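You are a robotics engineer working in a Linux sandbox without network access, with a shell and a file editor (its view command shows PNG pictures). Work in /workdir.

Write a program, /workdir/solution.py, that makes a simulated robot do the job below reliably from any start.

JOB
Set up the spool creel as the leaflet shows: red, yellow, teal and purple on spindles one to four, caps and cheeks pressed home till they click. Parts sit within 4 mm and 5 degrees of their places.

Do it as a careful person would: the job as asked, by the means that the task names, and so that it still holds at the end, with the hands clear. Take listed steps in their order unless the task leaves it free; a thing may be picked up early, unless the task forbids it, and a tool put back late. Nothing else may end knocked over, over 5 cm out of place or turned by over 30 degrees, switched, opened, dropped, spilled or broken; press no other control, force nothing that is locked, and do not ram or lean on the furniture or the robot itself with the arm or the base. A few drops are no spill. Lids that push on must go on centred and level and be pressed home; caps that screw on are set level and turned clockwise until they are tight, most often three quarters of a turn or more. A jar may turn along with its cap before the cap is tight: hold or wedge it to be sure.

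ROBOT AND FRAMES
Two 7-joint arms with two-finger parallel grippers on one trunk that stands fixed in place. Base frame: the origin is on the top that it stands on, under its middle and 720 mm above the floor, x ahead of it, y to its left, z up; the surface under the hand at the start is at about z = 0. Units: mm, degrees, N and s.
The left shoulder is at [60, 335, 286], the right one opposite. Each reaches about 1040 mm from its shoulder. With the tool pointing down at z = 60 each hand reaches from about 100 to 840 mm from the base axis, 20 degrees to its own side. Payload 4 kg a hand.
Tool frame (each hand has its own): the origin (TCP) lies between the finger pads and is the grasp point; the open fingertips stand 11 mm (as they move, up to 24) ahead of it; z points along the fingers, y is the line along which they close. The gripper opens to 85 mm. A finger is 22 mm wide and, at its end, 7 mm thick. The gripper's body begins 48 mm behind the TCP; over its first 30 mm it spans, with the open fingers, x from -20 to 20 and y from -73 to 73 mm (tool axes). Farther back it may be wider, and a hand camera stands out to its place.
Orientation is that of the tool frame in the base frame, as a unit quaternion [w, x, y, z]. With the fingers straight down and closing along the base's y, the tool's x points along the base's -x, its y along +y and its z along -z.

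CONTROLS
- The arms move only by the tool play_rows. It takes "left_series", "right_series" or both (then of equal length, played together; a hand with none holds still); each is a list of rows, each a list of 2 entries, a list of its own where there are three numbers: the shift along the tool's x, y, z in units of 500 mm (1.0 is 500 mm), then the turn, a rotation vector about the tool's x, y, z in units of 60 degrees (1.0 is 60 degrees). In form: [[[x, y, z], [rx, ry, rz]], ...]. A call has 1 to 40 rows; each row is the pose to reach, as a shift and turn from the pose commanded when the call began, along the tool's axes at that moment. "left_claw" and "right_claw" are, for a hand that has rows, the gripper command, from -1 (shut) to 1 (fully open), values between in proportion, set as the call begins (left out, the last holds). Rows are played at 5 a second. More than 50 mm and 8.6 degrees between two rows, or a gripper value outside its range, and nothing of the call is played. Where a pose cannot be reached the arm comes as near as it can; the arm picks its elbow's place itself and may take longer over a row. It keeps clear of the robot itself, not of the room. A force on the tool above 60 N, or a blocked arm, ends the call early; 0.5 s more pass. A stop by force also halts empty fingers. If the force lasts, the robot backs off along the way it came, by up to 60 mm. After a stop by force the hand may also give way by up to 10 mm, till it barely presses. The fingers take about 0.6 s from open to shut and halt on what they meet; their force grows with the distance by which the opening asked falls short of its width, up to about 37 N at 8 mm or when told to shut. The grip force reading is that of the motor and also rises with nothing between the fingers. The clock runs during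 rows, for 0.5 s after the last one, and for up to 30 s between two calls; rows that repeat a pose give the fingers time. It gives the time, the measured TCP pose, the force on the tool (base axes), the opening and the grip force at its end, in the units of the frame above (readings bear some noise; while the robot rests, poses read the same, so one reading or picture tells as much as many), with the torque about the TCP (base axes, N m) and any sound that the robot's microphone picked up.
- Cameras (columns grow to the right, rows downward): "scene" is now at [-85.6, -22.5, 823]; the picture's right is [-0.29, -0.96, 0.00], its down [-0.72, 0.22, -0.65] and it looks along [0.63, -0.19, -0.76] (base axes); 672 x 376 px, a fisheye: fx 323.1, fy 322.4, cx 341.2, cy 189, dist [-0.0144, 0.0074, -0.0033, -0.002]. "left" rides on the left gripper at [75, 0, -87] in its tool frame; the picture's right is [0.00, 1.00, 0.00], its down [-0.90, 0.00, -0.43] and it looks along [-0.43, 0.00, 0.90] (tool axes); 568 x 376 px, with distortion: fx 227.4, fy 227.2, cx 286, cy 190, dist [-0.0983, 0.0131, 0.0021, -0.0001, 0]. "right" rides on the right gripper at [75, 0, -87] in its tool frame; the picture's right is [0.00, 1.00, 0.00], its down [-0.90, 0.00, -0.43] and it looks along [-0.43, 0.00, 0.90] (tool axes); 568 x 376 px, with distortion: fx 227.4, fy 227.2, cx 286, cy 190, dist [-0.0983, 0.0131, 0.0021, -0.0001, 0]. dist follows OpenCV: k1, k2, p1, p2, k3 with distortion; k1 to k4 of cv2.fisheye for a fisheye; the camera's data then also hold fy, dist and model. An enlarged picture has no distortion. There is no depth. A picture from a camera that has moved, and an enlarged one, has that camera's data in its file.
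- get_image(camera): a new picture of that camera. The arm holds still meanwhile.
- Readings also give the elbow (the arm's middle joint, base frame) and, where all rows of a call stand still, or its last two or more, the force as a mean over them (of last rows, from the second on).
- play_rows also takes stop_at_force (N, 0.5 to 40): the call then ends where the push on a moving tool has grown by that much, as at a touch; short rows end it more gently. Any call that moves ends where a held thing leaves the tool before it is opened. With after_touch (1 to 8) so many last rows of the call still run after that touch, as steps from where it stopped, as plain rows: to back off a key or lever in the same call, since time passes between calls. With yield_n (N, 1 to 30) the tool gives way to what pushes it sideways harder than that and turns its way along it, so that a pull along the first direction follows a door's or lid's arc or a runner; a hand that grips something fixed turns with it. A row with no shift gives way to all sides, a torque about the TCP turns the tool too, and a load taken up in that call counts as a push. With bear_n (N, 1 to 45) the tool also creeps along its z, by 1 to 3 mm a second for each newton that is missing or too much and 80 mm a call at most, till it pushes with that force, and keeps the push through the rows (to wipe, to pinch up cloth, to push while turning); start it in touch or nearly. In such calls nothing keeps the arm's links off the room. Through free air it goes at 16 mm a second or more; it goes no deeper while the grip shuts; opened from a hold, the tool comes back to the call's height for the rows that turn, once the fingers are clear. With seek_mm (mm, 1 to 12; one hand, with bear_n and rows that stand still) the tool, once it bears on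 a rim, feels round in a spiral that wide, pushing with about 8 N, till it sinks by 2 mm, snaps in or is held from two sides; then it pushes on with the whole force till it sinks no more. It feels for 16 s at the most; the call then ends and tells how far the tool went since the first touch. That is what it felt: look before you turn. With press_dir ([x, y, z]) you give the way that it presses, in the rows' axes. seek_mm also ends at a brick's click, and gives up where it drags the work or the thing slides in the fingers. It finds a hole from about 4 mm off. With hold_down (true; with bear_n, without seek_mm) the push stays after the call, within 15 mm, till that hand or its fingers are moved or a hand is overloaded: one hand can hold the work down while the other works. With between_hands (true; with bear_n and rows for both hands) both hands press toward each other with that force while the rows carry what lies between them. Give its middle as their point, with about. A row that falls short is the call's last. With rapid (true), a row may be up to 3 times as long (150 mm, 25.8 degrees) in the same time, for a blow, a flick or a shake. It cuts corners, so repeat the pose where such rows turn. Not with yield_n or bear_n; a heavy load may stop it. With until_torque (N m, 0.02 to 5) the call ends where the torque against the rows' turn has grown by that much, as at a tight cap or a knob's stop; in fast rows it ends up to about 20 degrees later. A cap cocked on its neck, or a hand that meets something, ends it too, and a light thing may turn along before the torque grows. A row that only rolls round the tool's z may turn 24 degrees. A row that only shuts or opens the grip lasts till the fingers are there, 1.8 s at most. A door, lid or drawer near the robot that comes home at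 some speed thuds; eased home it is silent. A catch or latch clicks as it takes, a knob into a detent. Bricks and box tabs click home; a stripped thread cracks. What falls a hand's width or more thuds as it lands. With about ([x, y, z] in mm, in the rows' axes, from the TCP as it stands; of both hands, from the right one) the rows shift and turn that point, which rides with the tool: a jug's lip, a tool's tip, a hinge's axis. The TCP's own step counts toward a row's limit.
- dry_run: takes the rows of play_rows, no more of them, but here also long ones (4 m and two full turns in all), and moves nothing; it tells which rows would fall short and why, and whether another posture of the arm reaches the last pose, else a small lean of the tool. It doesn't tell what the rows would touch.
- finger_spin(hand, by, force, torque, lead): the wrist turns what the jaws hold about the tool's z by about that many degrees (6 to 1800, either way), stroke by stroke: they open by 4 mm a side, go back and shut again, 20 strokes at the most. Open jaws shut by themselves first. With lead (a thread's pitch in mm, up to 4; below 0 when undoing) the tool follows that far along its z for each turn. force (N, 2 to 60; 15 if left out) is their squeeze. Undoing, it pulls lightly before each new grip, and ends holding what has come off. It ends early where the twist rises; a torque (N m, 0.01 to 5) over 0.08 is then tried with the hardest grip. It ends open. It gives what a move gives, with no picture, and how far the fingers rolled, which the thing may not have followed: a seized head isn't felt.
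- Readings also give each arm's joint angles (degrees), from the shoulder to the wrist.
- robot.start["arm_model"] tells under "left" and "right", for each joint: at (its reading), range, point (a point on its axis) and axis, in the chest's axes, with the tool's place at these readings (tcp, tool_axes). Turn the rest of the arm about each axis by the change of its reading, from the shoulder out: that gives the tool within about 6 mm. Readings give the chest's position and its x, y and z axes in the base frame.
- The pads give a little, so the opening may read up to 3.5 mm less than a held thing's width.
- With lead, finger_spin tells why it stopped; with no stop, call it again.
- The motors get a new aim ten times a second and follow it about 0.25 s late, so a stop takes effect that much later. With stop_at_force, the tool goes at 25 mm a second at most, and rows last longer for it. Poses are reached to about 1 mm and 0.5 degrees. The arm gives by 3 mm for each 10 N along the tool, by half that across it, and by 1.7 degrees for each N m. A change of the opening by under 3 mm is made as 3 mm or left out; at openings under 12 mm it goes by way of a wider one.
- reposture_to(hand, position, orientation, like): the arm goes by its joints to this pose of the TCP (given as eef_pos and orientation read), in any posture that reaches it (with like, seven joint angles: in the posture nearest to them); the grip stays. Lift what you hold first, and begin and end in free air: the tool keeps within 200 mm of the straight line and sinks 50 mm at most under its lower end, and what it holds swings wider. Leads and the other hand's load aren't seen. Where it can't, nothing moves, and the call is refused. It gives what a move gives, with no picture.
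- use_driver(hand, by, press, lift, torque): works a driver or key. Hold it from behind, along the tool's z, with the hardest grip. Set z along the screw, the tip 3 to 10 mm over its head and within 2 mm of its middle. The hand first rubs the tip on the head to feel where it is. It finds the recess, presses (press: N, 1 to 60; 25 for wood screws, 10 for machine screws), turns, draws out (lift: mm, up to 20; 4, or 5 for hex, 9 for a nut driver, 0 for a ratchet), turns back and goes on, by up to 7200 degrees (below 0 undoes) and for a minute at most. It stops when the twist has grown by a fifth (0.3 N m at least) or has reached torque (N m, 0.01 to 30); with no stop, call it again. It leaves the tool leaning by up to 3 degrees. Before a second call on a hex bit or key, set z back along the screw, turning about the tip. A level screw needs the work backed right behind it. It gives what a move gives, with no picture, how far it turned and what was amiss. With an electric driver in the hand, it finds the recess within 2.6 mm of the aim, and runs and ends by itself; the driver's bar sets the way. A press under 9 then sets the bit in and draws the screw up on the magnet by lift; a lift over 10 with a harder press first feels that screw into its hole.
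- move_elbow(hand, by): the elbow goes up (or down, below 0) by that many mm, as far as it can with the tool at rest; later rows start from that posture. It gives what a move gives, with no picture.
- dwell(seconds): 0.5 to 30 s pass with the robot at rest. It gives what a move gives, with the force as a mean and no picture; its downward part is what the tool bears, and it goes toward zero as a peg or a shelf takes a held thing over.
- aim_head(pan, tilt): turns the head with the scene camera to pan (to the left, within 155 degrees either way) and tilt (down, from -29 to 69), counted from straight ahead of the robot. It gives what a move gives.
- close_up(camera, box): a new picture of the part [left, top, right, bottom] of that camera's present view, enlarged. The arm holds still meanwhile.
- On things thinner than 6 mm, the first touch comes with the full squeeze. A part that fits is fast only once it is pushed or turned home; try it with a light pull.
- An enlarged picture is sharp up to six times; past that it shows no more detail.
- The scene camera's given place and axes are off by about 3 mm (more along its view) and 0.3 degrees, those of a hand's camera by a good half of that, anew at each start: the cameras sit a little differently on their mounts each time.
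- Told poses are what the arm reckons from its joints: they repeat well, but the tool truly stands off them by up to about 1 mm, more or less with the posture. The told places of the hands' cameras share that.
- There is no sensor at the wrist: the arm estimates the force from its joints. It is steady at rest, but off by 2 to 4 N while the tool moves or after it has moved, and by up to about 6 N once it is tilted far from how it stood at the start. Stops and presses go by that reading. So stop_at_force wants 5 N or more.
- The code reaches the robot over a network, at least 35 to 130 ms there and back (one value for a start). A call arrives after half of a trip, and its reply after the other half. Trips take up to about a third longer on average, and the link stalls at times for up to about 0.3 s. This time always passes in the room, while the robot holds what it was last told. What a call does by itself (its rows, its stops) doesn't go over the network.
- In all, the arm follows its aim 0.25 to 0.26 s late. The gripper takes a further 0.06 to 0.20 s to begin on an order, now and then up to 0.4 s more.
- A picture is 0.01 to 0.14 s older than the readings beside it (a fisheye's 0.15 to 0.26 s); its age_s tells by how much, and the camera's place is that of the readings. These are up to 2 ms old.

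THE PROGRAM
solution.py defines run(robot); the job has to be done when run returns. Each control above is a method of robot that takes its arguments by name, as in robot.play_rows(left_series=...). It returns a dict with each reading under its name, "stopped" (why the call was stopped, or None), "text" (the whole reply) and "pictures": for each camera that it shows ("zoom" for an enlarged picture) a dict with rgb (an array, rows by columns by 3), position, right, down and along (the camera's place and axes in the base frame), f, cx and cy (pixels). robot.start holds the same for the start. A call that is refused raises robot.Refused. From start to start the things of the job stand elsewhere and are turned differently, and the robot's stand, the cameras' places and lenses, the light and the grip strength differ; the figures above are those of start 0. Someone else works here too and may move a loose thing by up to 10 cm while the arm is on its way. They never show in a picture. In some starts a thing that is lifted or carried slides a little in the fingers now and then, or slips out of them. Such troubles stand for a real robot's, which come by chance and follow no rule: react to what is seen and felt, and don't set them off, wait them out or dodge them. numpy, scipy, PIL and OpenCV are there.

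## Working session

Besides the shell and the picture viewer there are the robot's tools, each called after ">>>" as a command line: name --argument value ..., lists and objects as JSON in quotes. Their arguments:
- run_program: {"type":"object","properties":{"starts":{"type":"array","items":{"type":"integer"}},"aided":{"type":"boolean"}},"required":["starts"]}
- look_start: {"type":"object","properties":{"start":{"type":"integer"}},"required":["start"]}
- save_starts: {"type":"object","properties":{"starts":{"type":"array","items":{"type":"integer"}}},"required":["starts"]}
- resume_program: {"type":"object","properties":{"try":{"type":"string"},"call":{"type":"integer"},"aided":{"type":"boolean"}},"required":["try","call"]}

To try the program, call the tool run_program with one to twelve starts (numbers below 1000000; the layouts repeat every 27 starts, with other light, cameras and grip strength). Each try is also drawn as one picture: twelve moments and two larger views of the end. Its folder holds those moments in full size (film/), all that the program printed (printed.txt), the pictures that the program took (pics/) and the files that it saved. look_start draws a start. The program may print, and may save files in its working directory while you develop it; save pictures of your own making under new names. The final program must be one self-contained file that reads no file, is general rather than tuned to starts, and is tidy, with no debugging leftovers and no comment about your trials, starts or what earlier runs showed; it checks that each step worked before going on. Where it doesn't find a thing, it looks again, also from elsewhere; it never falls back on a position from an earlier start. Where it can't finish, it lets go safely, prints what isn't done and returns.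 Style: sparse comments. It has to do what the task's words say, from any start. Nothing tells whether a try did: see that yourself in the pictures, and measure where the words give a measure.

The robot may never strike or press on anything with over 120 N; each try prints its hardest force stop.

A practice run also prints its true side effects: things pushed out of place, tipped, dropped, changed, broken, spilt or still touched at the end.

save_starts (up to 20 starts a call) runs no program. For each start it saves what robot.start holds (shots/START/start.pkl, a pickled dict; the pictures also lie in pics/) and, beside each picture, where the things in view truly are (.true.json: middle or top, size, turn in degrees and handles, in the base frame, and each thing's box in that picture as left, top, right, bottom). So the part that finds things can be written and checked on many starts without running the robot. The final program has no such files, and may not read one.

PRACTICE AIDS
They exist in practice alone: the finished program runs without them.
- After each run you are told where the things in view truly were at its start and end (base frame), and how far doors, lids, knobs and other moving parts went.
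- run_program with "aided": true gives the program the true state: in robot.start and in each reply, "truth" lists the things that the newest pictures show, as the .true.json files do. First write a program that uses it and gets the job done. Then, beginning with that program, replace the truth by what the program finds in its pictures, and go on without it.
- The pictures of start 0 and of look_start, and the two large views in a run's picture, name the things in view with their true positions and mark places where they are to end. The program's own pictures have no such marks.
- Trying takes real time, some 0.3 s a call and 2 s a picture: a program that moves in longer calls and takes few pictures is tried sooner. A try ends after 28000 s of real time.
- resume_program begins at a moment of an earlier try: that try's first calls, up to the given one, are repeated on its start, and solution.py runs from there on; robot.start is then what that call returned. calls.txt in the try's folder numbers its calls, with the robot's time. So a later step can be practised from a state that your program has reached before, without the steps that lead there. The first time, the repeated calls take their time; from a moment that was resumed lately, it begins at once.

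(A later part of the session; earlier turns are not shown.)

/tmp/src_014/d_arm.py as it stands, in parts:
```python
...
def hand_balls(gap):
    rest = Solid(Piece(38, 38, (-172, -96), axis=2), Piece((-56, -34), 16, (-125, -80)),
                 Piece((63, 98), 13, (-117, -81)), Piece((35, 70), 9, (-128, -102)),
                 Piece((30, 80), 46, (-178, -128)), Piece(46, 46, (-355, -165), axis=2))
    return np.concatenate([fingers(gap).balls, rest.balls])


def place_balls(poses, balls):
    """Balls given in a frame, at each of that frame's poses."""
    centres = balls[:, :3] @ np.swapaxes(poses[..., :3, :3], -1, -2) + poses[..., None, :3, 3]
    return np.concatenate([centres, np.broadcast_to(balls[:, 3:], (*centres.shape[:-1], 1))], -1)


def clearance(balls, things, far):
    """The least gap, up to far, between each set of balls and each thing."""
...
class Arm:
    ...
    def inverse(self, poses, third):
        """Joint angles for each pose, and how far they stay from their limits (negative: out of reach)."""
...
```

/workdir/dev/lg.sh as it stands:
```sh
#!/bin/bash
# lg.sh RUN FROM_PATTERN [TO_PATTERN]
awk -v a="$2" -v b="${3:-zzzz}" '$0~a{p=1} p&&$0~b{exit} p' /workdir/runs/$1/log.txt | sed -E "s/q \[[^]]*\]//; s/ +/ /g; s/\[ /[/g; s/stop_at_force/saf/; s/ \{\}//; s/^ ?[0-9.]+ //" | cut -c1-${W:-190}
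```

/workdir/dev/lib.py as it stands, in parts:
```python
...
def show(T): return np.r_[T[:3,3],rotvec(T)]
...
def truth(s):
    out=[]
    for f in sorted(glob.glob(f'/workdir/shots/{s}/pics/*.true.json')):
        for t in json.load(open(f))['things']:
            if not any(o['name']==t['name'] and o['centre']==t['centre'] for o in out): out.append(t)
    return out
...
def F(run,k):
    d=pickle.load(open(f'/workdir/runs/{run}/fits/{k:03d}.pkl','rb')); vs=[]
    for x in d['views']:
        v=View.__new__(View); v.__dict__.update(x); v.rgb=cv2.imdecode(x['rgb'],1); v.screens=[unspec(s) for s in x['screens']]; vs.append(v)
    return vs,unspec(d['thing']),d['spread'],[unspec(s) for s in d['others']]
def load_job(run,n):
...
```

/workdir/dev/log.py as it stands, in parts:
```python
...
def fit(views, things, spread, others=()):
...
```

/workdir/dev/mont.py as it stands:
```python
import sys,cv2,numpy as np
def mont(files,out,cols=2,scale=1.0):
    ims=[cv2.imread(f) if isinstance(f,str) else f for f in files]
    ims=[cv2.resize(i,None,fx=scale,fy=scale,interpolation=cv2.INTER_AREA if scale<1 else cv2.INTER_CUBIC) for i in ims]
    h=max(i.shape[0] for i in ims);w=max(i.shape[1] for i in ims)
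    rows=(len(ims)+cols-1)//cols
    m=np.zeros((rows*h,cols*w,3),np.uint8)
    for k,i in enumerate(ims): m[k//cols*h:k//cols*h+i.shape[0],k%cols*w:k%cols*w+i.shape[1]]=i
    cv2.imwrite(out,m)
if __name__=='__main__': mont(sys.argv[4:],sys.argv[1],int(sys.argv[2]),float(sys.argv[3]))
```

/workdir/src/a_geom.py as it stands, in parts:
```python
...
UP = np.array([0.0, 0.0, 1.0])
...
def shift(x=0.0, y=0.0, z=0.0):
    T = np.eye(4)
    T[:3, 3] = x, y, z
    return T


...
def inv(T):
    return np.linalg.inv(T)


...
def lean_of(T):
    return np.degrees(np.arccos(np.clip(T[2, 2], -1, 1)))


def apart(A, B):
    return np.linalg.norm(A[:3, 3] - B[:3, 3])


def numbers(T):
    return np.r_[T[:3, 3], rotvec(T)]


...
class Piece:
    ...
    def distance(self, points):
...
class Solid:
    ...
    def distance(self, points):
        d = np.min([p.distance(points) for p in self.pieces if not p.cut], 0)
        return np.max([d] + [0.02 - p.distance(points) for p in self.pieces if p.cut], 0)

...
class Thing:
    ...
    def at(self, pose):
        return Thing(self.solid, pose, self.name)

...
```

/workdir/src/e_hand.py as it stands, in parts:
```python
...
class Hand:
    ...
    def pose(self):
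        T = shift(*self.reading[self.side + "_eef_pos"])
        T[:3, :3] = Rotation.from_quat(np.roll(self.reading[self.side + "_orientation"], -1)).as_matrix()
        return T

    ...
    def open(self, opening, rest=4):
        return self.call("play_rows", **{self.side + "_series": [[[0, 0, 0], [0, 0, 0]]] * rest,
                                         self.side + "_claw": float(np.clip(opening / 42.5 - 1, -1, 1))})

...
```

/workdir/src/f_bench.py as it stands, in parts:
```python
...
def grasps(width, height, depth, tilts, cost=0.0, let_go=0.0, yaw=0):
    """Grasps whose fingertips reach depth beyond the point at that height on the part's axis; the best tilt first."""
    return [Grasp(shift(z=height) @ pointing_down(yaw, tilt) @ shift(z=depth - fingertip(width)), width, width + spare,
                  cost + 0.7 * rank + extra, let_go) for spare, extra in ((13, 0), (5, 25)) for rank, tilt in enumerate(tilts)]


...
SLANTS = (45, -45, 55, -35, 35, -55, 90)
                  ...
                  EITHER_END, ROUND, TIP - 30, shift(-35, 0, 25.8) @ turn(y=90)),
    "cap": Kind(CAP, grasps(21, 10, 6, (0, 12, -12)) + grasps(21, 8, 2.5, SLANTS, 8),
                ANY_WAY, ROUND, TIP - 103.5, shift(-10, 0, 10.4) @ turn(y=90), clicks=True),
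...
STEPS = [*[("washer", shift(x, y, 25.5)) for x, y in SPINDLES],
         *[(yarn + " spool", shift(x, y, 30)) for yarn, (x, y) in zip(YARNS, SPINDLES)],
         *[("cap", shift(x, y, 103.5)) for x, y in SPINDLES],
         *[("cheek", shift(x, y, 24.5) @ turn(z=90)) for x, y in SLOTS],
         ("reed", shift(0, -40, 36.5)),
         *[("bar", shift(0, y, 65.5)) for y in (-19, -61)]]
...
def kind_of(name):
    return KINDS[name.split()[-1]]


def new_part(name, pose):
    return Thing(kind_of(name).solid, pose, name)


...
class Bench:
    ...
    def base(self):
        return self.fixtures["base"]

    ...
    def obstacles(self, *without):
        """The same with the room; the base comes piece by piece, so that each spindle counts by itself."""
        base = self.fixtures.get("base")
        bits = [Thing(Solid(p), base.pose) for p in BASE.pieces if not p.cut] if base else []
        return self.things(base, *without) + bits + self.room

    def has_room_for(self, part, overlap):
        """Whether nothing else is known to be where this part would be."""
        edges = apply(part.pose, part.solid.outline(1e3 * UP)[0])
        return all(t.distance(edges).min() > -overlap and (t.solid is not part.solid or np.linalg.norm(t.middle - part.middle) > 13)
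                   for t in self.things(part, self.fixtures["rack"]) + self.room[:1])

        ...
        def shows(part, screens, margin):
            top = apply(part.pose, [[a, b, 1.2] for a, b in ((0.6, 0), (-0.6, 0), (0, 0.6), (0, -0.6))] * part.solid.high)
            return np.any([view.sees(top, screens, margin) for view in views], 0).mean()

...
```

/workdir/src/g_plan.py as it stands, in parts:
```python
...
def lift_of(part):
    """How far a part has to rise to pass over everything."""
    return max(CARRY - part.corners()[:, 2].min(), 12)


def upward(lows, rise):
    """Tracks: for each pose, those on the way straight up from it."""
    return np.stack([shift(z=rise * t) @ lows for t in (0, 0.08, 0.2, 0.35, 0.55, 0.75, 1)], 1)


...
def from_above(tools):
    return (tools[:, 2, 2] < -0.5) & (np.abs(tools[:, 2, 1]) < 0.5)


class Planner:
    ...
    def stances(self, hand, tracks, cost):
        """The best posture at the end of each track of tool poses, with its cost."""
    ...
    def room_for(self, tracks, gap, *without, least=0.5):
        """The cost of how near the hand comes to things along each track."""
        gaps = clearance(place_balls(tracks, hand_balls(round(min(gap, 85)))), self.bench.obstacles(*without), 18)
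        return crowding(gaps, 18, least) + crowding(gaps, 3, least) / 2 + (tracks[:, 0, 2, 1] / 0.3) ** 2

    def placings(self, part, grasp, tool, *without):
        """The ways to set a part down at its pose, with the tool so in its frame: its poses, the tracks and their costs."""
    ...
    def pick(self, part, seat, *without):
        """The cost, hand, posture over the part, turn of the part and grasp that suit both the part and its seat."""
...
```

```bash
cd /workdir; for r in 12 14; do W=170 dev/lg.sh 021_start$r 'STEP bar' | grep -E "examine|!!|fetch\*|STOP|pick"; echo; done; dev/py dev/mont.py /tmp/m.png 2 0.8 runs/021_start11/fits/127.jpg runs/021_start11/fits/128.jpg runs/021_start11/fits/134.jpg runs/021_start11/fits/136.jpg
```

```text
#426 pick 0.3s (np.float64(25.0), 'left', [61.0, 39.0, 0.0, 77.0, -0.0, 64.0, -54.0], 'spin', 180, 'tilt', 0, 'w', 9.5)
#429 fit 117 fetch* bar share 0.94 moved [-0.18 0.63 -0.6 -0. -0.04 -0.09] at [323.36 -148.41 20.4 ] -6.8 err 
#431 fit 118 fetch* bar share 0.95 moved [0.01 0.01 -0.11 -0. -0.01 0.02] at [323.36 -148.4 20.29] -6.8 err 
#444 fit 121 examine* bar share 0.75 moved [0.37 -0.37 -0.85 0. 2.48 -0.3 ] at [313.44 140.38 64.65] -87.3 err 
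#444 fit 122 examine* bar share 0.90 moved [-1.54 -0.48 -10.74 0. 10.75 -0.42] at [313.22 142.27 54.76] -87.5 err 
#444 fit 123 examine* bar share 0.91 moved [0.08 -0. -0.68 0. -0.27 0.03] at [313.22 142.32 54.07] -87.4 err 
#446 fit 124 examine* bar share 0.88 moved [-0.07 -0.74 -0.5 0. 0.51 -0.67] at [313.04 140.8 65. ] -87.7 err 
#446 examine 0.6s off 0.9 bar
#446 pick 0.2s (np.float64(16.8), 'right', [21.0, 13.0, -15.0, 123.0, 12.0, 50.0, -50.0], 'spin', 180, 'tilt', 0, 'w', 9.5)
#452 fit 125 fetch* bar share 0.95 moved [-0.58 0.39 -0.26 0. -0. -0.08] at [316.51 -203.23 20.74] -6.8 err 
#454 fit 126 fetch* bar share 0.95 moved [-0.06 0.01 -0.21 -0. 0.04 0.06] at [316.44 -203.21 20.53] -6.7 err 
#467 fit 129 examine* bar share 0.98 moved [-0.13 -0.44 0.34 -0. 0.09 -0.1 ] at [270.67 139. 65.84] -87.2 err 
#469 fit 130 examine* bar share 0.92 moved [-0.96 0.57 -3.5 -0. 0.53 -0.02] at [271.64 139.88 62. ] -87.1 err 
#469 examine 0.3s off 3.7 bar
#469 !! attempt Hiccup the bar doesn't sit in its place
#469 pick 0.2s (np.float64(45.0), 'right', [73.0, 33.0, -15.0, 98.0, 46.0, 55.0, -21.0], 'spin', 0, 'tilt', 0, 'w', 9.5)
#472 fit 131 fetch* bar share 0.98 moved [0.34 0.16 0.08 -0. -0. 0.1 ] at [271.81 139.54 62.07] -87.0 err 
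#474 fit 132 fetch* bar share 0.98 moved [0.04 -0.12 0.66 -0. 0. 0. ] at [271.7 139.49 62.73] -87.0 err 
#475 play r approach 5 {'saf': 10} [263.1 138.5 94.7] F [0.8 -0.2 1.9] gap 12.7 0.0 STOP
#475 !! fetch Hiccup the hand met something
#478 fit 133 examine* bar share 0.88 moved [-0.09 -0.27 -0.08 0. 1.64 -0.01] at [271.43 139.56 62.65] -87.0 err 
#480 fit 134 examine* bar share 0.91 moved [0.04 -0.35 2.91 -0. -0.53 -0.07] at [271.35 139.4 65.64] -87.1 err 
#480 examine 0.4s off 0.6 bar

#435 pick 0.2s (np.float64(24.7), 'left', [67.0, 42.0, 0.0, 72.0, -0.0, 66.0, 91.0], 'spin', 0, 'tilt', 0, 'w', 9.5)
#441 fit 114 fetch* bar share 0.93 moved [-0.06 0.4 -0.47 0. 0.04 -0.04] at [285.8 -189.95 20.53] 22.1 err 
#443 fit 115 fetch* bar share 0.94 moved [-0.05 -0.06 -0.07 0. 0.04 -0.06] at [285.78 -190.03 20.45] 22.0 err 
#457 fit 118 examine* bar share 0.81 moved [-0.85 0.39 -1.75 0. -2.41 0.17] at [337.69 132.77 63.75] -86.1 err 
#459 fit 119 examine* bar share 0.80 moved [-0.78 0.43 0.38 -0. -0.42 0.16] at [337.73 132.7 65.88] -86.1 err 
#459 fit 120 examine* bar share 0.79 moved [-0.78 0.43 0.39 -0. -0.44 0.17] at [337.73 132.71 65.89] -86.1 err 
#459 fit 121 examine* bar share 0.80 moved [-0. 0.03 0.03 -0. 0. -0. ] at [337.76 132.71 65.92] -86.1 err 
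#459 examine 0.8s off 1.0 bar
#459 pick 0.2s (np.float64(17.6), 'left', [60.0, 51.0, 0.0, 55.0, -12.0, 76.0, 101.0], 'spin', 0, 'tilt', 12, 'w', 9.5)
#463 fit 122 fetch* bar share 0.95 moved [-0.62 0.61 -0.68 0. 0.05 -0.06] at [305.9 -240.92 20.32] 22.1 err 
#465 fit 123 fetch* bar share 0.95 moved [-0.01 -0.05 -0.32 -0. 0.01 0.03] at [305.91 -240.98 20. ] 22.1 err 
#480 fit 126 examine* bar share 0.90 moved [-0.66 -0.17 1.02 0. -0.02 -0.01] at [295.7 130.66 66.52] -86.4 err 
#483 fit 127 examine* bar share 0.90 moved [-1.82 0.99 -2.91 -0. 0.18 0.05] at [296.78 131.89 62.59] -86.4 err 
#483 examine 0.3s off 3.6 bar
#483 !! attempt Hiccup the bar doesn't sit in its place
#483 pick 0.1s (np.float64(46.2), 'right', [69.0, 33.0, -15.0, 99.0, 47.0, 53.0, -19.0], 'spin', 0, 'tilt', 0, 'w', 9.5)
#489 fit 128 fetch* bar share 0.98 moved [0.86 -0.43 -0.06 0. -0. 0.23] at [296.4 131.01 62.53] -86.1 err 
#491 fit 129 fetch* bar share 0.97 moved [0.27 -0.09 0.77 -0. -0. 0.02] at [296.33 130.73 63.3 ] -86.1 err 
#492 play r approach 5 {'saf': 10} [287.3 129.8 94.7] F [-0.6 -1.3 1.6] gap 12.8 0.0 STOP
#492 !! fetch Hiccup the hand met something
#495 fit 130 examine* bar share 0.89 moved [0.25 -0.64 -0.8 0. 2.23 -0.23] at [295.71 130.44 62.5 ] -86.4 err 
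#497 fit 131 examine* bar share 0.92 moved [0.31 -0.75 2.16 0. -0.4 -0.34] at [295.6 130.36 65.47] -86.5 err 
#497 examine 0.4s off 0.5 bar
```

View /tmp/m.png

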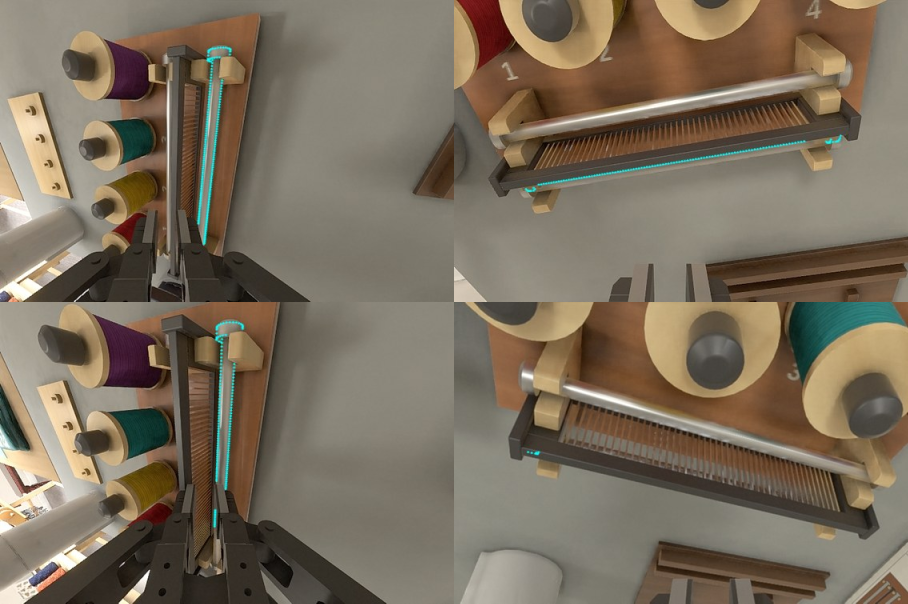

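```bash
cd /workdir; W=220 dev/lg.sh 021_start9 '#215 STEP' 'Traceback'; echo; W=220 dev/lg.sh 021_start15 '#275 STEP' 'Traceback'; grep take_stock runs/021_start15/log.txt | tail -n 4; echo;  W=220 dev/lg.sh 021_start16 '#196 STEP' 'Traceback'; grep take_stock runs/021_start16/log.txt | (head -n 1; tail -n 2); cat runs/021_start15/printed.txt | tail -n 3; ls runs/021_start15
```

```text
#215 STEP cap 
#215 TAKE cap 
#215 pick 0.2s (np.float64(10.7), 'right', [53.0, 33.0, -30.0, 94.0, 19.0, 59.0, 91.0], 'spin', 0, 'tilt', 0, 'w', 21)
#215 FETCH cap right 
#216 repo r travel 0 [197.2 116.7 169.4] F [-0.1 -0.6 0. ] gap 58.8 0.0 
#217 play r fetch 1 {'right_claw': -0.2} [197.4 116.8 169.5] F [0. -0.6 -0.3] gap 33.9 0.1 
#218 take_stock 0.1s cap0.65@200,122,0 cap0.83@282,375,0 cap0.77@553,257,0
#219 fit 65 fetch* cap share 0.91 moved [-0.12 -0.09 -0.11 -0. -0. 0. ] at [200.39 121.93 -0.14] 0.0 err 
#220 play r approach 9 {'saf': 10} [200.6 121.8 54.6] F [0.5 -0.7 -0.7] gap 33.9 0.0 
#221 fit 66 fetch* cap share 0.87 moved [0.32 -0.02 -1.3 -0. -0. 0. ] at [200.71 121.91 -1.44] 0.0 err 
#222 play r approach 5 {'saf': 10} [200.6 121.6 26.4] F [-1. 0. -1.6] gap 33.9 0.0 
#223 play r fetch 2 {'right_claw': -1.0} [200.6 121.6 26.4] F [-0.8 0. -1.5] gap 0.0 23.7 
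#224 play r fetch 4 {'right_claw': -0.2} [200.6 121.6 26.4] F [-0.9 0.1 -1.5] gap 33.9 0.1 
#224 !! fetch Lost the cap doesn't come with the fingers
#224 RECOVER 
#225 play r rise 8 [201. 122.1 161.3] F [-1. -0.2 -2.8] gap 33.9 0.0 
#225 HUNT cap
#226 repo r swing 0 [511. 9.4 573.3] F [0.5 0. -1.1] gap 33.9 0.0 
#227 repo r swing 0 [318.5 -328.9 1006.1] F [-2.9 0.5 -2.2] gap 33.9 0.1 
#228 repo l swing 0 [424.8 122. 620.2] F [-0.6 2.2 0.4] gap 59.1 0.0 
#229 repo l swing 0 [198.2 97.4 300.6] F [-0.1 1. 2.7] gap 59.1 0.1 
#230 FIND_FALLEN left cap 

#275 STEP cap 
#275 TAKE cap 
#275 pick 0.3s none
#275 pick 0.2s none
#275 pick 0.3s none
#275 pick 0.2s none
#275 pick 0.2s none
#275 pick 0.2s none
#275 pick 0.1s none
#275 pick 0.1s none
#275 pick 0.1s none
#275 pick 0.1s none
#275 pick 0.1s none
#275 pick 0.1s none
#275 pick 0.1s none
#275 pick 0.1s none
#275 pick 0.1s none
#275 pick 0.1s none
#275 pick 0.1s none
#275 pick 0.1s none
#275 pick 0.1s none
#275 pick 0.1s none
#275 pick 0.1s none
#275 pick 0.1s none
#275 pick 0.1s none
#275 pick 0.1s none
#275 pick 0.1s none
#275 pick 0.1s none
#275 pick 0.1s none
#275 pick 0.1s none
#275 pick 0.1s none
#275 pick 0.1s none
#275 pick 0.1s none
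#275 pick 0.1s none
#275 pick 0.1s none
#275 pick 0.1s none
#275 pick 0.1s none
#275 pick 0.1s none
#275 pick 0.1s none
#275 pick 0.1s none
#275 pick 0.1s none
#275 pick 0.1s none
#275 pick 0.1s none
#275 pick 0.1s none
#275 pick 0.1s none
#275 pick 0.1s none
#275 pick 0.1s none
#275 pick 0.1s none
#275 !! take Lost the cap lies where the fingers can't take it
#275 RECOVER 
#275 HUNT cap
#276 repo r swing 0 [553.7 -108.2 577.1] F [-0.8 3. 2.1] gap 49.6 0.1 
#277 repo r swing 0 [319.2 -328.8 1006.4] F [1.7 1.9 2.3] gap 49.6 0.1 
#278 repo l swing 0 [437.1 361.8 576.7] F [0.6 -1.8 0.6] gap 59.2 0.1 
#279 repo l swing 0 [203.8 372.7 285.2] F [3. 0.1 -0.7] gap 59.2 0.1 
#280 FIND_FALLEN left cap 
 362.2 #175 take_stock 0.3s tea0.80@316,196,0 pur0.80@237,148,0 cap0.83@104,397,0 cap0.75@129,188,0 cap0.73@398,435,0 cap0.83@176,167,0
 399.9 #195 take_stock 0.2s pur0.70@237,148,0 cap0.81@171,165,0 cap0.81@129,188,0 cap0.83@104,397,0 cap0.73@398,435,0
 438.4 #216 take_stock 0.1s cap0.78@129,188,0 cap0.74@171,165,0 cap0.83@104,397,0 cap0.73@398,435,0
 481.2 #247 take_stock 0.1s cap0.77@129,188,0 cap0.83@104,397,0 cap0.73@398,435,0

#196 STEP purple spool 
#197 repo r travel 0 [227.5 -109.6 301.4] F [-0.6 0.5 -0.8] gap 59.1 0.0 
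#198 take_stock 0.2s cap0.80@260,69,0 cap0.73@363,92,0 cap0.63@408,77,0
#198 FIND_FALLEN right purple spool 
  11.2 #9 take_stock 1.9s tea0.84@100,138,0 yel0.64@451,222,0 red0.56@302,153,0 was0.88@475,310,15 was0.82@312,316,16 was0.86@421,312,15 was0.84@367,314,16 cap0.78@369,91,0 cap0.75@414,76,0 cap0.73@265,69,0
TypeError: leeway() takes 5 positional arguments but 6 were given

sim 538 s, 280 calls, cpu 28
calls.txt
film
film.png
fits
log.txt
pics
printed.txt
solution.py
state
```

```bash
cd /workdir; dev/py dev/mont.py /tmp/m.png 2 0.8 runs/021_start9/fits/065.jpg runs/021_start9/fits/066.jpg $(ls runs/021_start9/pics/*.png | tail -n 1) $(ls runs/021_start15/pics/*.png | tail -n 1)
```

```text
(no output)
```

View /tmp/m.png

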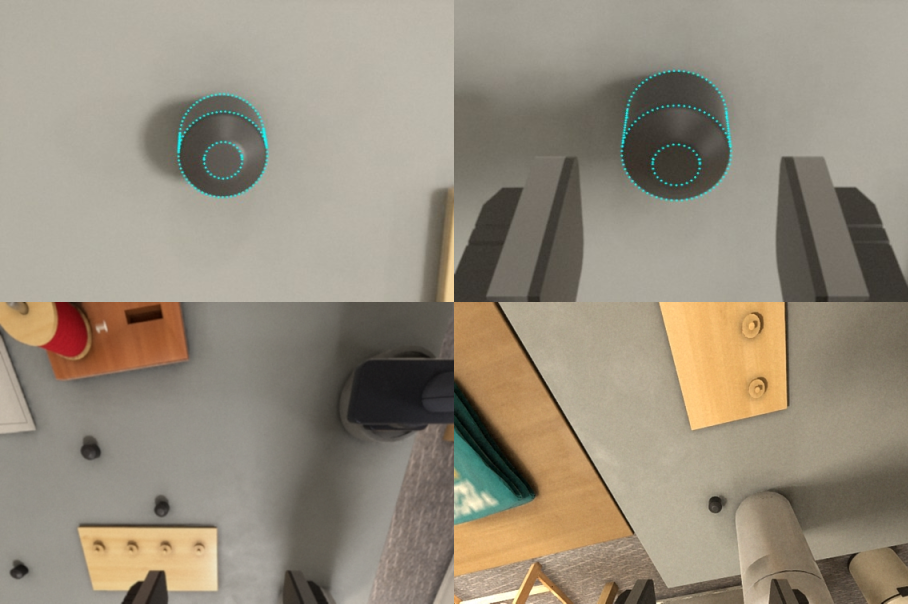

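```bash
cd /workdir; cat > dev/t1.py <<'E'
from lib import *
job=load_job('021_start15',275); b=job.bench; pl=job.planner
for p in b.loose: print(p.name,p.pose[:3,3])
a=job.hands[0].arm; print(a.lengths,a.limits,a.shoulder)
part=[p for p in b.loose if p.pose[0,3]<110][0]; kind=kind_of('cap')
for g in kind.grasps[:3]+kind.grasps[6:13]:
    turns=kind.turns[from_above(part.pose@kind.turns@g.pose)]
    if not len(turns): print('none',180-lean_of(g.pose)); continue
    ups=upward(part.pose@turns@g.pose,lift_of(part)); c=pl.room_for(ups,g.opening,part)
    print(round(180-lean_of(g.pose)),np.round(g.pose[0,2],2),'room',np.isfinite(c).sum(),[np.round(np.sort(pl.stances(h,ups,c)[0])[:3],1) for h in job.hands])
    for h in job.hands:
        r=np.max([h.arm.inverse(ups.reshape(-1,4,4),t)[1].reshape(len(ups),-1).min(1) for t in range(-75,76,15)],0)
        print('    ',h.side,np.round(r[np.isfinite(c)]).astype(int))
    _,downs,dc=pl.placings(part.at(b.base.pose@STEPS[10][1]),g,g.pose,part)
    print('    down',[np.round(np.sort(pl.stances(h,downs,dc)[0])[:3],1) for h in job.hands])
E
dev/py dev/t1.py
```

```text
cap [104.78 397.75  -0.03]
cap [398.52 435.75  -0.02]
[420.8  314.41 309.5 ] [[-175.  175.]
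 [-126.  126.]
 [-175.  175.]
 [   2.  145.]
 [-175.  175.]
 [-117.  117.]
 [-175.  175.]] [ 60.07 329.89 285.7 ]
0 0.0 room 0 [array([inf, inf, inf]), array([inf, inf, inf])]
     left []
     right []
    down [array([5., 5., 5.]), array([5.2, 5.2, 5.2])]
12 -0.21 room 0 [array([inf, inf, inf]), array([inf, inf, inf])]
     left []
     right []
    down [array([6.3, 6.3, 6.3]), array([6.3, 6.3, 6.3])]
12 0.21 room 1 [array([inf, inf, inf]), array([inf, inf, inf])]
     left [-26]
     right [-14]
    down [array([6.3, 6.3, 6.3]), array([6.3, 6.3, 6.3])]
45 -0.71 room 0 [array([inf, inf, inf]), array([inf, inf, inf])]
     left []
     right []
    down [array([9.1, 9.3, 9.9]), array([9.5, 9.6, 9.7])]
45 0.71 room 0 [array([inf, inf, inf]), array([inf, inf, inf])]
     left []
     right []
    down [array([9. , 9. , 9.2]), array([9.1, 9.2, 9.9])]
55 -0.82 room 0 [array([inf, inf, inf]), array([inf, inf, inf])]
     left []
     right []
    down [array([14.5, 15. , 15.4]), array([12.6, 14.4, 14.9])]
35 0.57 room 0 [array([inf, inf, inf]), array([inf, inf, inf])]
     left []
     right []
    down [array([7.8, 7.8, 7.9]), array([7.8, 7.8, 7.8])]
35 -0.57 room 0 [array([inf, inf, inf]), array([inf, inf, inf])]
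     left []
     right []
    down [array([7.8, 7.8, 7.8]), array([8., 8., 8.])]
55 0.82 room 0 [array([inf, inf, inf]), array([inf, inf, inf])]
     left []
     right []
    down [array([11. , 12. , 14.5]), array([12.7, 13.7, 14. ])]
none 89.99999999999999
```

```bash
cd /workdir; cat > dev/t1.py <<'E'
from lib import *
job=load_job('021_start15',275); b=job.bench; pl=job.planner
part=[p for p in b.loose if p.pose[0,3]<110][0]; kind=kind_of('cap')
print({k:show(t.pose) for k,t in b.fixtures.items()})
obs=b.obstacles(part)
for g in kind.grasps[6:13]:
    turns=kind.turns[from_above(part.pose@kind.turns@g.pose)]
    if not len(turns): continue
    ups=upward(part.pose@turns@g.pose,lift_of(part))
    gaps=clearance(place_balls(ups,hand_balls(round(g.opening))),obs,18)
    print(round(180-lean_of(g.pose)),np.round(g.pose[0,2],2),[(round(r.min(),1),int(r.argmin())) for r in gaps[np.argsort(-gaps.min(1))[:4]]])
print([(i,t.name) for i,t in enumerate(obs)])
E
dev/py dev/t1.py
```

```text
{'leaflet': array([ 562., -148.,    0.,    0.,    0.,  -90.]), 'base': array([289.05, -55.13,   0.  ,   0.  ,   0.  , -89.91]), 'rack': array([ 308., -376.,    0.,    0.,    0.,   -4.]), 'board': array([324., 308.,   0.,   0.,   0.,  -4.])}
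45 -0.71 [(np.float64(-0.9), 31), (np.float64(-0.9), 31), (np.float64(-0.9), 31), (np.float64(-0.9), 31)]
45 0.71 [(np.float64(-0.9), 31), (np.float64(-0.9), 31), (np.float64(-0.9), 31), (np.float64(-0.9), 31)]
55 -0.82 [(np.float64(-2.0), 31), (np.float64(-2.0), 31), (np.float64(-2.0), 31), (np.float64(-2.0), 31)]
35 0.57 [(np.float64(0.3), 31), (np.float64(0.3), 31), (np.float64(0.3), 31), (np.float64(0.3), 31)]
35 -0.57 [(np.float64(0.3), 31), (np.float64(0.3), 31), (np.float64(0.3), 31), (np.float64(0.3), 31)]
55 0.82 [(np.float64(-13.6), 31), (np.float64(-13.6), 31), (np.float64(-13.6), 31), (np.float64(-13.6), 31)]
[(0, 'leaflet'), (1, 'rack'), (2, 'board'), (3, 'cheek'), (4, 'cheek'), (5, 'reed'), (6, 'bar'), (7, 'bar'), (8, 'cap'), (9, ''), (10, ''), (11, ''), (12, 'washer'), (13, 'washer'), (14, 'washer'), (15, 'washer'), (16, 'red spool'), (17, 'yellow spool'), (18, 'teal spool'), (19, 'purple spool'), (20, 'cap'), (21, 'cap'), (22, ''), (23, ''), (24, ''), (25, ''), (26, ''), (27, ''), (28, ''), (29, ''), (30, ''), (31, ''), (32, ''), (33, ''), (34, ''), (35, '')]
```

```bash
cd /workdir; python3 - <<'E'
import re
p='src/f_bench.py'; s=open(p).read()
s=s.replace('grasps(21, 10, 6, (0, 12, -12)) + grasps(21, 8, 2.5, SLANTS, 8)','grasps(21, 10, 6, (0, 12, -12)) + grasps(21, 11.5, 2.5, SLANTS + (25, -25), 8)')
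open(p,'w').write(s)
E
cat > dev/t1.py <<'E'
from lib import *
job=load_job('021_start15',275); b=job.bench; pl=job.planner
part=[p for p in b.loose if p.pose[0,3]<110][0]
r=pl.pick(part,b.base.pose@STEPS[10][1]); print(r[0],r[1].side,r[2],180-lean_of(r[4].pose)) if len(r)>1 else print('none')
pts={}
for s in range(20):
    if os.path.exists(f'/workdir/shots/{s}'):
        for t in truth(s):
            n=t['name']; k='spool' if 'spool' in n else 'cap' if 'cap' in n else 'washer' if 'washer' in n else None
            if k and 'creel' not in n: pts.setdefault(k,[]).append(t['centre'][:2])
for k,v in pts.items():
    v=np.array(v); print(k,len(v),v.min(0),v.max(0)); d=np.minimum(np.linalg.norm(v-[60,330],axis=1),np.linalg.norm(v-[60,-330],axis=1)); print(' post',np.sort(d)[:8],' mast',np.sort(np.linalg.norm(v,axis=1))[:5])
b.loose=[]
for name,seat in (('cap',STEPS[10][1]),('teal spool',STEPS[6][1]),('washer',STEPS[2][1])):
    keep=b.placed; b.placed=[p for p in keep if [i for i,(n,s) in enumerate(STEPS) if apart(s,p.pose)<1][0]<[i for i,(n,s) in enumerate(STEPS) if s is seat][0]]
    print(name)
    for x in range(460,-41,-40):
        row=''
        for y in range(560,-561,-40):
            part=new_part(name,shift(x,y,0))
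            if not b.has_room_for(part,-3) or b.fixtures['rack'].distance(part.middle*[1,1,0]+UP)<part.solid.radius: row+='  #'; continue
            c=pl.pick(part,b.base.pose@seat)[0]; row+='%3.0f'%c if np.isfinite(c) else '  -'
        print('%4d'%x,row)
    b.placed=keep
E
time dev/py dev/t1.py
```

```text
24.62771787960443 left [-47.99  25.04   0.   129.36   2.25  70.59   1.38] 45.0
washer 76 [162. 192.] [469. 529.]
 post [102.08 140.06 156.01 156.05 177.07 181.8  184.88 194.06]  mast [323.23 323.23 323.23 323.23 323.23]
spool 80 [  37. -177.] [597. 713.]
 post [100.66 101.36 102.96 114.63 118.68 119.04 131.59 131.7 ]  mast [ 97.95 130.18 136.49 139.36 140.89]
cap 73 [29. 26.] [618. 665.]
 post [ 90.43  98.67 122.58 128.46 137.54 157.87 178.91 182.86]  mast [125.72 163.89 172.04 192.2  198.13]
cap
 460   #  #  #  #  #  #  #  #  #  #  #  #  #  #  #  #  #  #  #  #  #  #  #  #  #  #  #  #  #
 420   #  #  #  #  #  #  #  #  #  #  #  #  #  #  #  #  #  #  #  #  #  #  #  #  #  #  #  #  #
 380   #  #  #  #  #  #  #  #  #  #  #  #  #  #  #  #  #  #  #  #  #  #  #  #  #  #  #  #  #
 340   #  #  #  #  #  #  #  #  #  #  #  #  #  #  #  #  #  #  #  #  #  #  #  #  #  #  #  #  #
 300   #  #  #  #  #  #  #  #  #  #  #  #  #  #  #  #  #  #  #  #  #  #  #  #  #  #  #  #  #
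 260   #  #  #  #  #  #  #  #  #  #  #  #  #  #  #  #  #  #  #  #  #  #  #  #  #  #  #  #  #
 220   #  #  #  #  #  #  #  #  #  #  #  #  #  #  #  #  #  #  #  #  #  #  #  #  #  #  #  #  #
 180   #  #  #  #  #  #  #  #  #  #  #  #  #  #  #  #  #  #  #  #  #  #  #  #  #  #  #  #  #
 140   #  #  #  #  #  #  #  #  #  #  #  #  #  #  #  #  #  #  #  #  #  #  #  #  #  #  #  #  #
 100   #  #  #  #  #  #  #  #  #  #  #  #  #  #  #  #  #  #  #  #  #  #  #  #  #  #  #  #  #
  60   #  #  #  #  #  #  #  #  #  #  #  #  #  #  #  #  #  #  #  #  #  #  #  #  #  #  #  #  #
  20   #  #  #  #  #  #  #  #  #  #  #  #  #  #  #  #  #  #  #  #  #  #  #  #  #  #  #  #  #
 -20   #  #  #  #  #  #  #  #  #  #  #  #  #  #  #  #  #  #  #  #  #  #  #  #  #  #  #  #  #
teal spool
 460   #  #  #  #  #  #  #  #  #  #  #  #  #  #  #  #  #  #  #  #  #  #  #  #  #  #  #  #  #
 420   #  #  #  #  #  #  #  #  #  #  #  #  #  #  #  #  #  #  #  #  #  #  #  #  #  #  #  #  #
 380   #  #  #  #  #  #  #  #  #  #  #  #  #  #  #  #  #  #  #  #  #  #  #  #  #  #  #  #  #
 340   #  #  #  #  #  #  #  #  #  #  #  #  #  #  #  #  #  #  #  #  #  #  #  #  #  #  #  #  #
 300   #  #  #  #  #  #  #  #  #  #  #  #  #  #  #  #  #  #  #  #  #  #  #  #  #  #  #  #  #
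 260   #  #  #  #  #  #  #  #  #  #  #  #  #  #  #  #  #  #  #  #  #  #  #  #  #  #  #  #  #
 220   #  #  #  #  #  #  #  #  #  #  #  #  #  #  #  #  #  #  #  #  #  #  #  #  #  #  #  #  #
 180   #  #  #  #  #  #  #  #  #  #  #  #  #  #  #  #  #  #  #  #  #  #  #  #  #  #  #  #  #
 140   #  #  #  #  #  #  #  #  #  #  #  #  #  #  #  #  #  #  #  #  #  #  #  #  #  #  #  #  #
 100   #  #  #  #  #  #  #  #  #  #  #  #  #  #  #  #  #  #  #  #  #  #  #  #  #  #  #  #  #
  60   #  #  #  #  #  #  #  #  #  #  #  #  #  #  #  #  #  #  #  #  #  #  #  #  #  #  #  #  #
  20   #  #  #  #  #  #  #  #  #  #  #  #  #  #  #  #  #  #  #  #  #  #  #  #  #  #  #  #  #
 -20   #  #  #  #  #  #  #  #  #  #  #  #  #  #  #  #  #  #  #  #  #  #  #  #  #  #  #  #  #
washer
 460   #  #  #  #  #  #  #  #  #  #  #  #  #  #  #  #  #  #  #  #  #  #  #  #  #  #  #  #  #
 420   #  #  #  #  #  #  #  #  #  #  #  #  #  #  #  #  #  #  #  #  #  #  #  #  #  #  #  #  #
 380   #  #  #  #  #  #  #  #  #  #  #  #  #  #  #  #  #  #  #  #  #  #  #  #  #  #  #  #  #
 340   #  #  #  #  #  #  #  #  #  #  #  #  #  #  #  #  #  #  #  #  #  #  #  #  #  #  #  #  #
 300   #  #  #  #  #  #  #  #  #  #  #  #  #  #  #  #  #  #  #  #  #  #  #  #  #  #  #  #  #
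 260   #  #  #  #  #  #  #  #  #  #  #  #  #  #  #  #  #  #  #  #  #  #  #  #  #  #  #  #  #
 220   #  #  #  #  #  #  #  #  #  #  #  #  #  #  #  #  #  #  #  #  #  #  #  #  #  #  #  #  #
 180   #  #  #  #  #  #  #  #  #  #  #  #  #  #  #  #  #  #  #  #  #  #  #  #  #  #  #  #  #
 140   #  #  #  #  #  #  #  #  #  #  #  #  #  #  #  #  #  #  #  #  #  #  #  #  #  #  #  #  #
 100   #  #  #  #  #  #  #  #  #  #  #  #  #  #  #  #  #  #  #  #  #  #  #  #  #  #  #  #  #
  60   #  #  #  #  #  #  #  #  #  #  #  #  #  #  #  #  #  #  #  #  #  #  #  #  #  #  #  #  #
  20   #  #  #  #  #  #  #  #  #  #  #  #  #  #  #  #  #  #  #  #  #  #  #  #  #  #  #  #  #
 -20   #  #  #  #  #  #  #  #  #  #  #  #  #  #  #  #  #  #  #  #  #  #  #  #  #  #  #  #  #
real	0m3.017s
user	0m3.121s
sys	0m0.087s
```

```bash
cd /workdir; sed -i 's/has_room_for(part,-3)/has_room_for(part,0.5)/; s/range(460,-41,-40)/range(620,-41,-60)/; s/range(560,-561,-40)/range(720,-561,-50)/' dev/t1.py; time dev/py dev/t1.py | tail -n 39
```

```text
cap
 620  13 11 11 10 10 10 10 10 10 10 10 10 15  #  #  #  #  #  #  #  #  # 23 12 10 10
 560  11 11 10 10 10 11 11 11 11 11 10 10 15  #  #  #  #  #  #  #  #  # 23 13 11 11
 500  11 11 11 11 11 11 11 11 11 11 11 11 15  #  #  #  #  #  #  #  #  # 23 13 11 11
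 440  11 11 11 11 12 12 12 29 29 16 12 11 10 15 61 47 44  - 21 19  #  #  # 22 17 12
 380  11 11 12 12 12 13 13  -  - 33 11 10 12  -  -  -  -  -  - 12  #  #  #  #  # 13
 320  11 12 12 13 14 15 17  -  - 28 10 10 14  #  #  #  #  #  # 16  #  #  #  #  # 14
 260  12 12 13 15 16 17 23  -  - 27 10 10 11  #  #  #  #  #  # 12  #  #  #  #  # 16
 200  12 13 14 16 18 20 22 27 22 12 10 11 11  #  #  #  #  #  # 11  #  #  #  #  # 18
 140  12 13 16 17 20 22 23 22 22 15 14 11 11 12 13 12 11 11 10 14 16 27 25 29 28 20
  80  13 13 16 18 22 23 24  #  # 27 16 11 11 15 28 24 14 11 11 16  #  #  # 27 25 22
  20  13 13 16 18 22 23 24  #  # 26 16 11 13 18  #  # 15 12 12 16 28  # 29 25 24 21
 -40  13 13 16 17 20 23 23 24 23 19 16 13 15 23  #  # 19 15 13 16 20 23 24 23 23 20
teal spool
 620   2  2  2  1  1  1  1  1  1  1  1  1  3  #  #  #  #  #  #  #  #  #  #  3  2  2
 560   2  1  1  1  1  1  1  1  1  1  1  1  3  #  #  #  #  #  #  #  #  #  #  3  2  2
 500   2  1  1  1  2  2  2  2  2  2  2  1  3  #  #  #  #  #  #  #  #  #  #  3  2  2
 440   2  2  2  2  2  2  2  #  #  #  2  2  2  #  #  #  #  #  #  #  #  #  #  #  #  #
 380   2  2  2  3  3  3  3  #  #  #  3  2  2  #  #  #  #  #  #  #  #  #  #  #  #  #
 320   2  2  3  3  3  4  4  #  #  #  2  2  2  #  #  #  #  #  #  #  #  #  #  #  #  #
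 260   2  3  3  4  4  5  #  #  #  #  2  2  2  #  #  #  #  #  #  #  #  #  #  #  #  #
 200   3  3  4  4  6  7  4  #  #  #  2  2  2  #  #  #  #  #  #  #  #  #  #  #  #  #
 140   3  3  4  5  8  7 12 13  9  4  2  2  2  3  3  2  2  1  1  2  4 11 11  #  #  8
  80   3  4  4  6  8 11 14  #  #  #  4  2  3  3  7  5  2  1  2  4  #  #  # 13 11 10
  20   3  4  4  6  9 11 14  #  #  #  5  3  3  #  #  #  4  2  2  4  #  #  # 12 10  9
 -40   3  4  4  5  8 10 12 11  9  8  4  4  4 12  #  #  8  3  3  4  9 10 12 11  9  7
washer
 620  30 28 28 28 28 28 28 28 28 28 28 27 37  #  #  #  #  #  #  #  #  #  - 31 29 29
 560  28 28 28 28 28 28 28 28 28 28 28 28  -  #  #  #  #  #  #  #  #  #  - 32 29 29
 500  28 28 28 28 28 29 29 29 29 29 28 28 35  #  #  #  #  #  #  #  #  #  - 31 30 30
 440  28 28 29 29 29 29 30  #  #  # 29 29 29 33  -  -  -  -  -  -  #  #  #  #  # 31
 380  28 29 29 29 30 30 31  #  #  # 29 29 29  #  #  #  #  #  # 28  #  #  #  #  # 31
 320  29 29 30 30 31 33 35  #  #  # 29 29 31  #  #  #  #  #  #  #  #  #  #  #  # 33
 260  29 30 30 32 34  -  -  #  #  # 29 29 30  #  #  #  #  #  #  #  #  #  #  #  # 35
 200  29 30 32 34  -  -  -  #  #  # 29 29 30  #  #  #  #  #  #  #  #  #  #  #  #  -
 140  30 31 33  -  -  -  -  -  -  - 33 29 30 31 32 30 29 28 28 34  -  -  -  -  -  -
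  80  30 31 34  -  -  -  -  #  #  # 40 30 30 40  -  - 31 28 29  -  #  #  #  -  -  -
  20  30 31 34  -  -  -  -  #  #  - 41 30 32  -  #  #  - 29 29  -  #  #  #  -  -  -
 -40  30 31 33 37  -  -  -  -  -  - 37 32 36  -  #  #  - 33 30  -  -  -  -  -  -  -
real	3m43.136s
user	3m26.173s
sys	0m16.857s
```

```bash
cd /workdir; cat dev/sub.py; cat > dev/t2.py <<'E'
from lib import *
for run,ks in (('021_start11',(128,136)),('021_start12',(124,130,134)),('021_start14',(119,127,131))):
  for k in ks:
    vs,th,sp,ot=F(run,k)
    print(run,k,[round(v.shows(th,ot),2) for v in vs])
    for s in (sp,np.multiply(sp,.4)):
        pose,share=fit(vs,th,s,ot); print('   ',numbers(inv(th.pose)@pose),round(share,2),[round(fit([v],th.at(pose),np.multiply(sp,.05),ot)[1],2) for v in vs])
E
dev/py dev/t2.py
```

```text
def sub(f,*pairs):
    s=open(f).read()
    for a,b in zip(pairs[::2],pairs[1::2]):
        assert s.count(a)==1,(f,a,s.count(a))
        s=s.replace(a,b)
    open(f,'w').write(s)
def between(f,a,b,new):
    s=open(f).read(); i=s.index(a); j=s.index(b,i) if b else len(s)
    open(f,'w').write(s[:i]+new+s[j:])
021_start11 128 [np.float64(0.55), np.float64(0.62)]
    [ 1.36  0.6  -6.87  0.    0.21  0.17] 0.94 [np.float64(0.98), np.float64(0.89)]
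    [ 0.   -1.24 -0.02 -0.    0.09  0.16] 0.98 [np.float64(0.99), np.float64(0.95)]
021_start11 136 [np.float64(0.82), np.float64(0.0)]
    [-1.14 -1.12  3.   -0.    0.66  0.44] 0.93 [np.float64(0.94), np.float64(0.11)]
    [ 0.62 -1.04 -0.36 -0.    0.07  0.43] 0.92 [np.float64(0.93), 0.0]
021_start12 124 [np.float64(0.73), np.float64(0.54)]
    [-0.08 -0.76 -0.52  0.    0.49 -0.66] 0.87 [np.float64(0.87), np.float64(0.95)]
    [-0.16 -0.02  0.24 -0.   -0.19  0.02] 0.87 [np.float64(0.75), np.float64(0.93)]
021_start12 130 [np.float64(0.53), np.float64(0.46)]
    [-0.88  1.29 -6.11 -0.    2.74  0.61] 0.87 [np.float64(0.96), np.float64(0.75)]
    [-0.44 -0.19 -0.57  0.   -0.21 -0.19] 0.94 [np.float64(0.96), np.float64(0.91)]
021_start12 134 [np.float64(0.6), np.float64(0.47)]
    [ 0.05 -0.34  2.88 -0.   -0.54 -0.06] 0.91 [np.float64(0.88), np.float64(0.94)]
    [ 0.02 -0.26  2.78 -0.   -0.45 -0.01] 0.91 [np.float64(0.88), np.float64(0.94)]
021_start14 119 [np.float64(0.72), np.float64(0.61)]
    [-0.77  0.46  0.27 -0.   -0.45  0.17] 0.81 [np.float64(0.82), np.float64(0.85)]
    [-0.72  0.42  0.24  0.   -0.41  0.14] 0.81 [np.float64(0.82), np.float64(0.85)]
021_start14 127 [np.float64(0.52), np.float64(0.34)]
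    [-1.76  0.97 -2.9  -0.    0.35 -0.05] 0.91 [np.float64(0.94), np.float64(0.93)]
    [-0.76  0.21 -0.25 -0.   -0.13 -0.05] 0.94 [np.float64(0.9), np.float64(0.98)]
021_start14 131 [np.float64(0.63), np.float64(0.51)]
    [ 0.28 -0.74  2.16  0.   -0.42 -0.34] 0.92 [np.float64(0.9), np.float64(0.95)]
    [ 0.29 -0.69  2.08  0.   -0.34 -0.29] 0.92 [np.float64(0.91), np.float64(0.95)]
```

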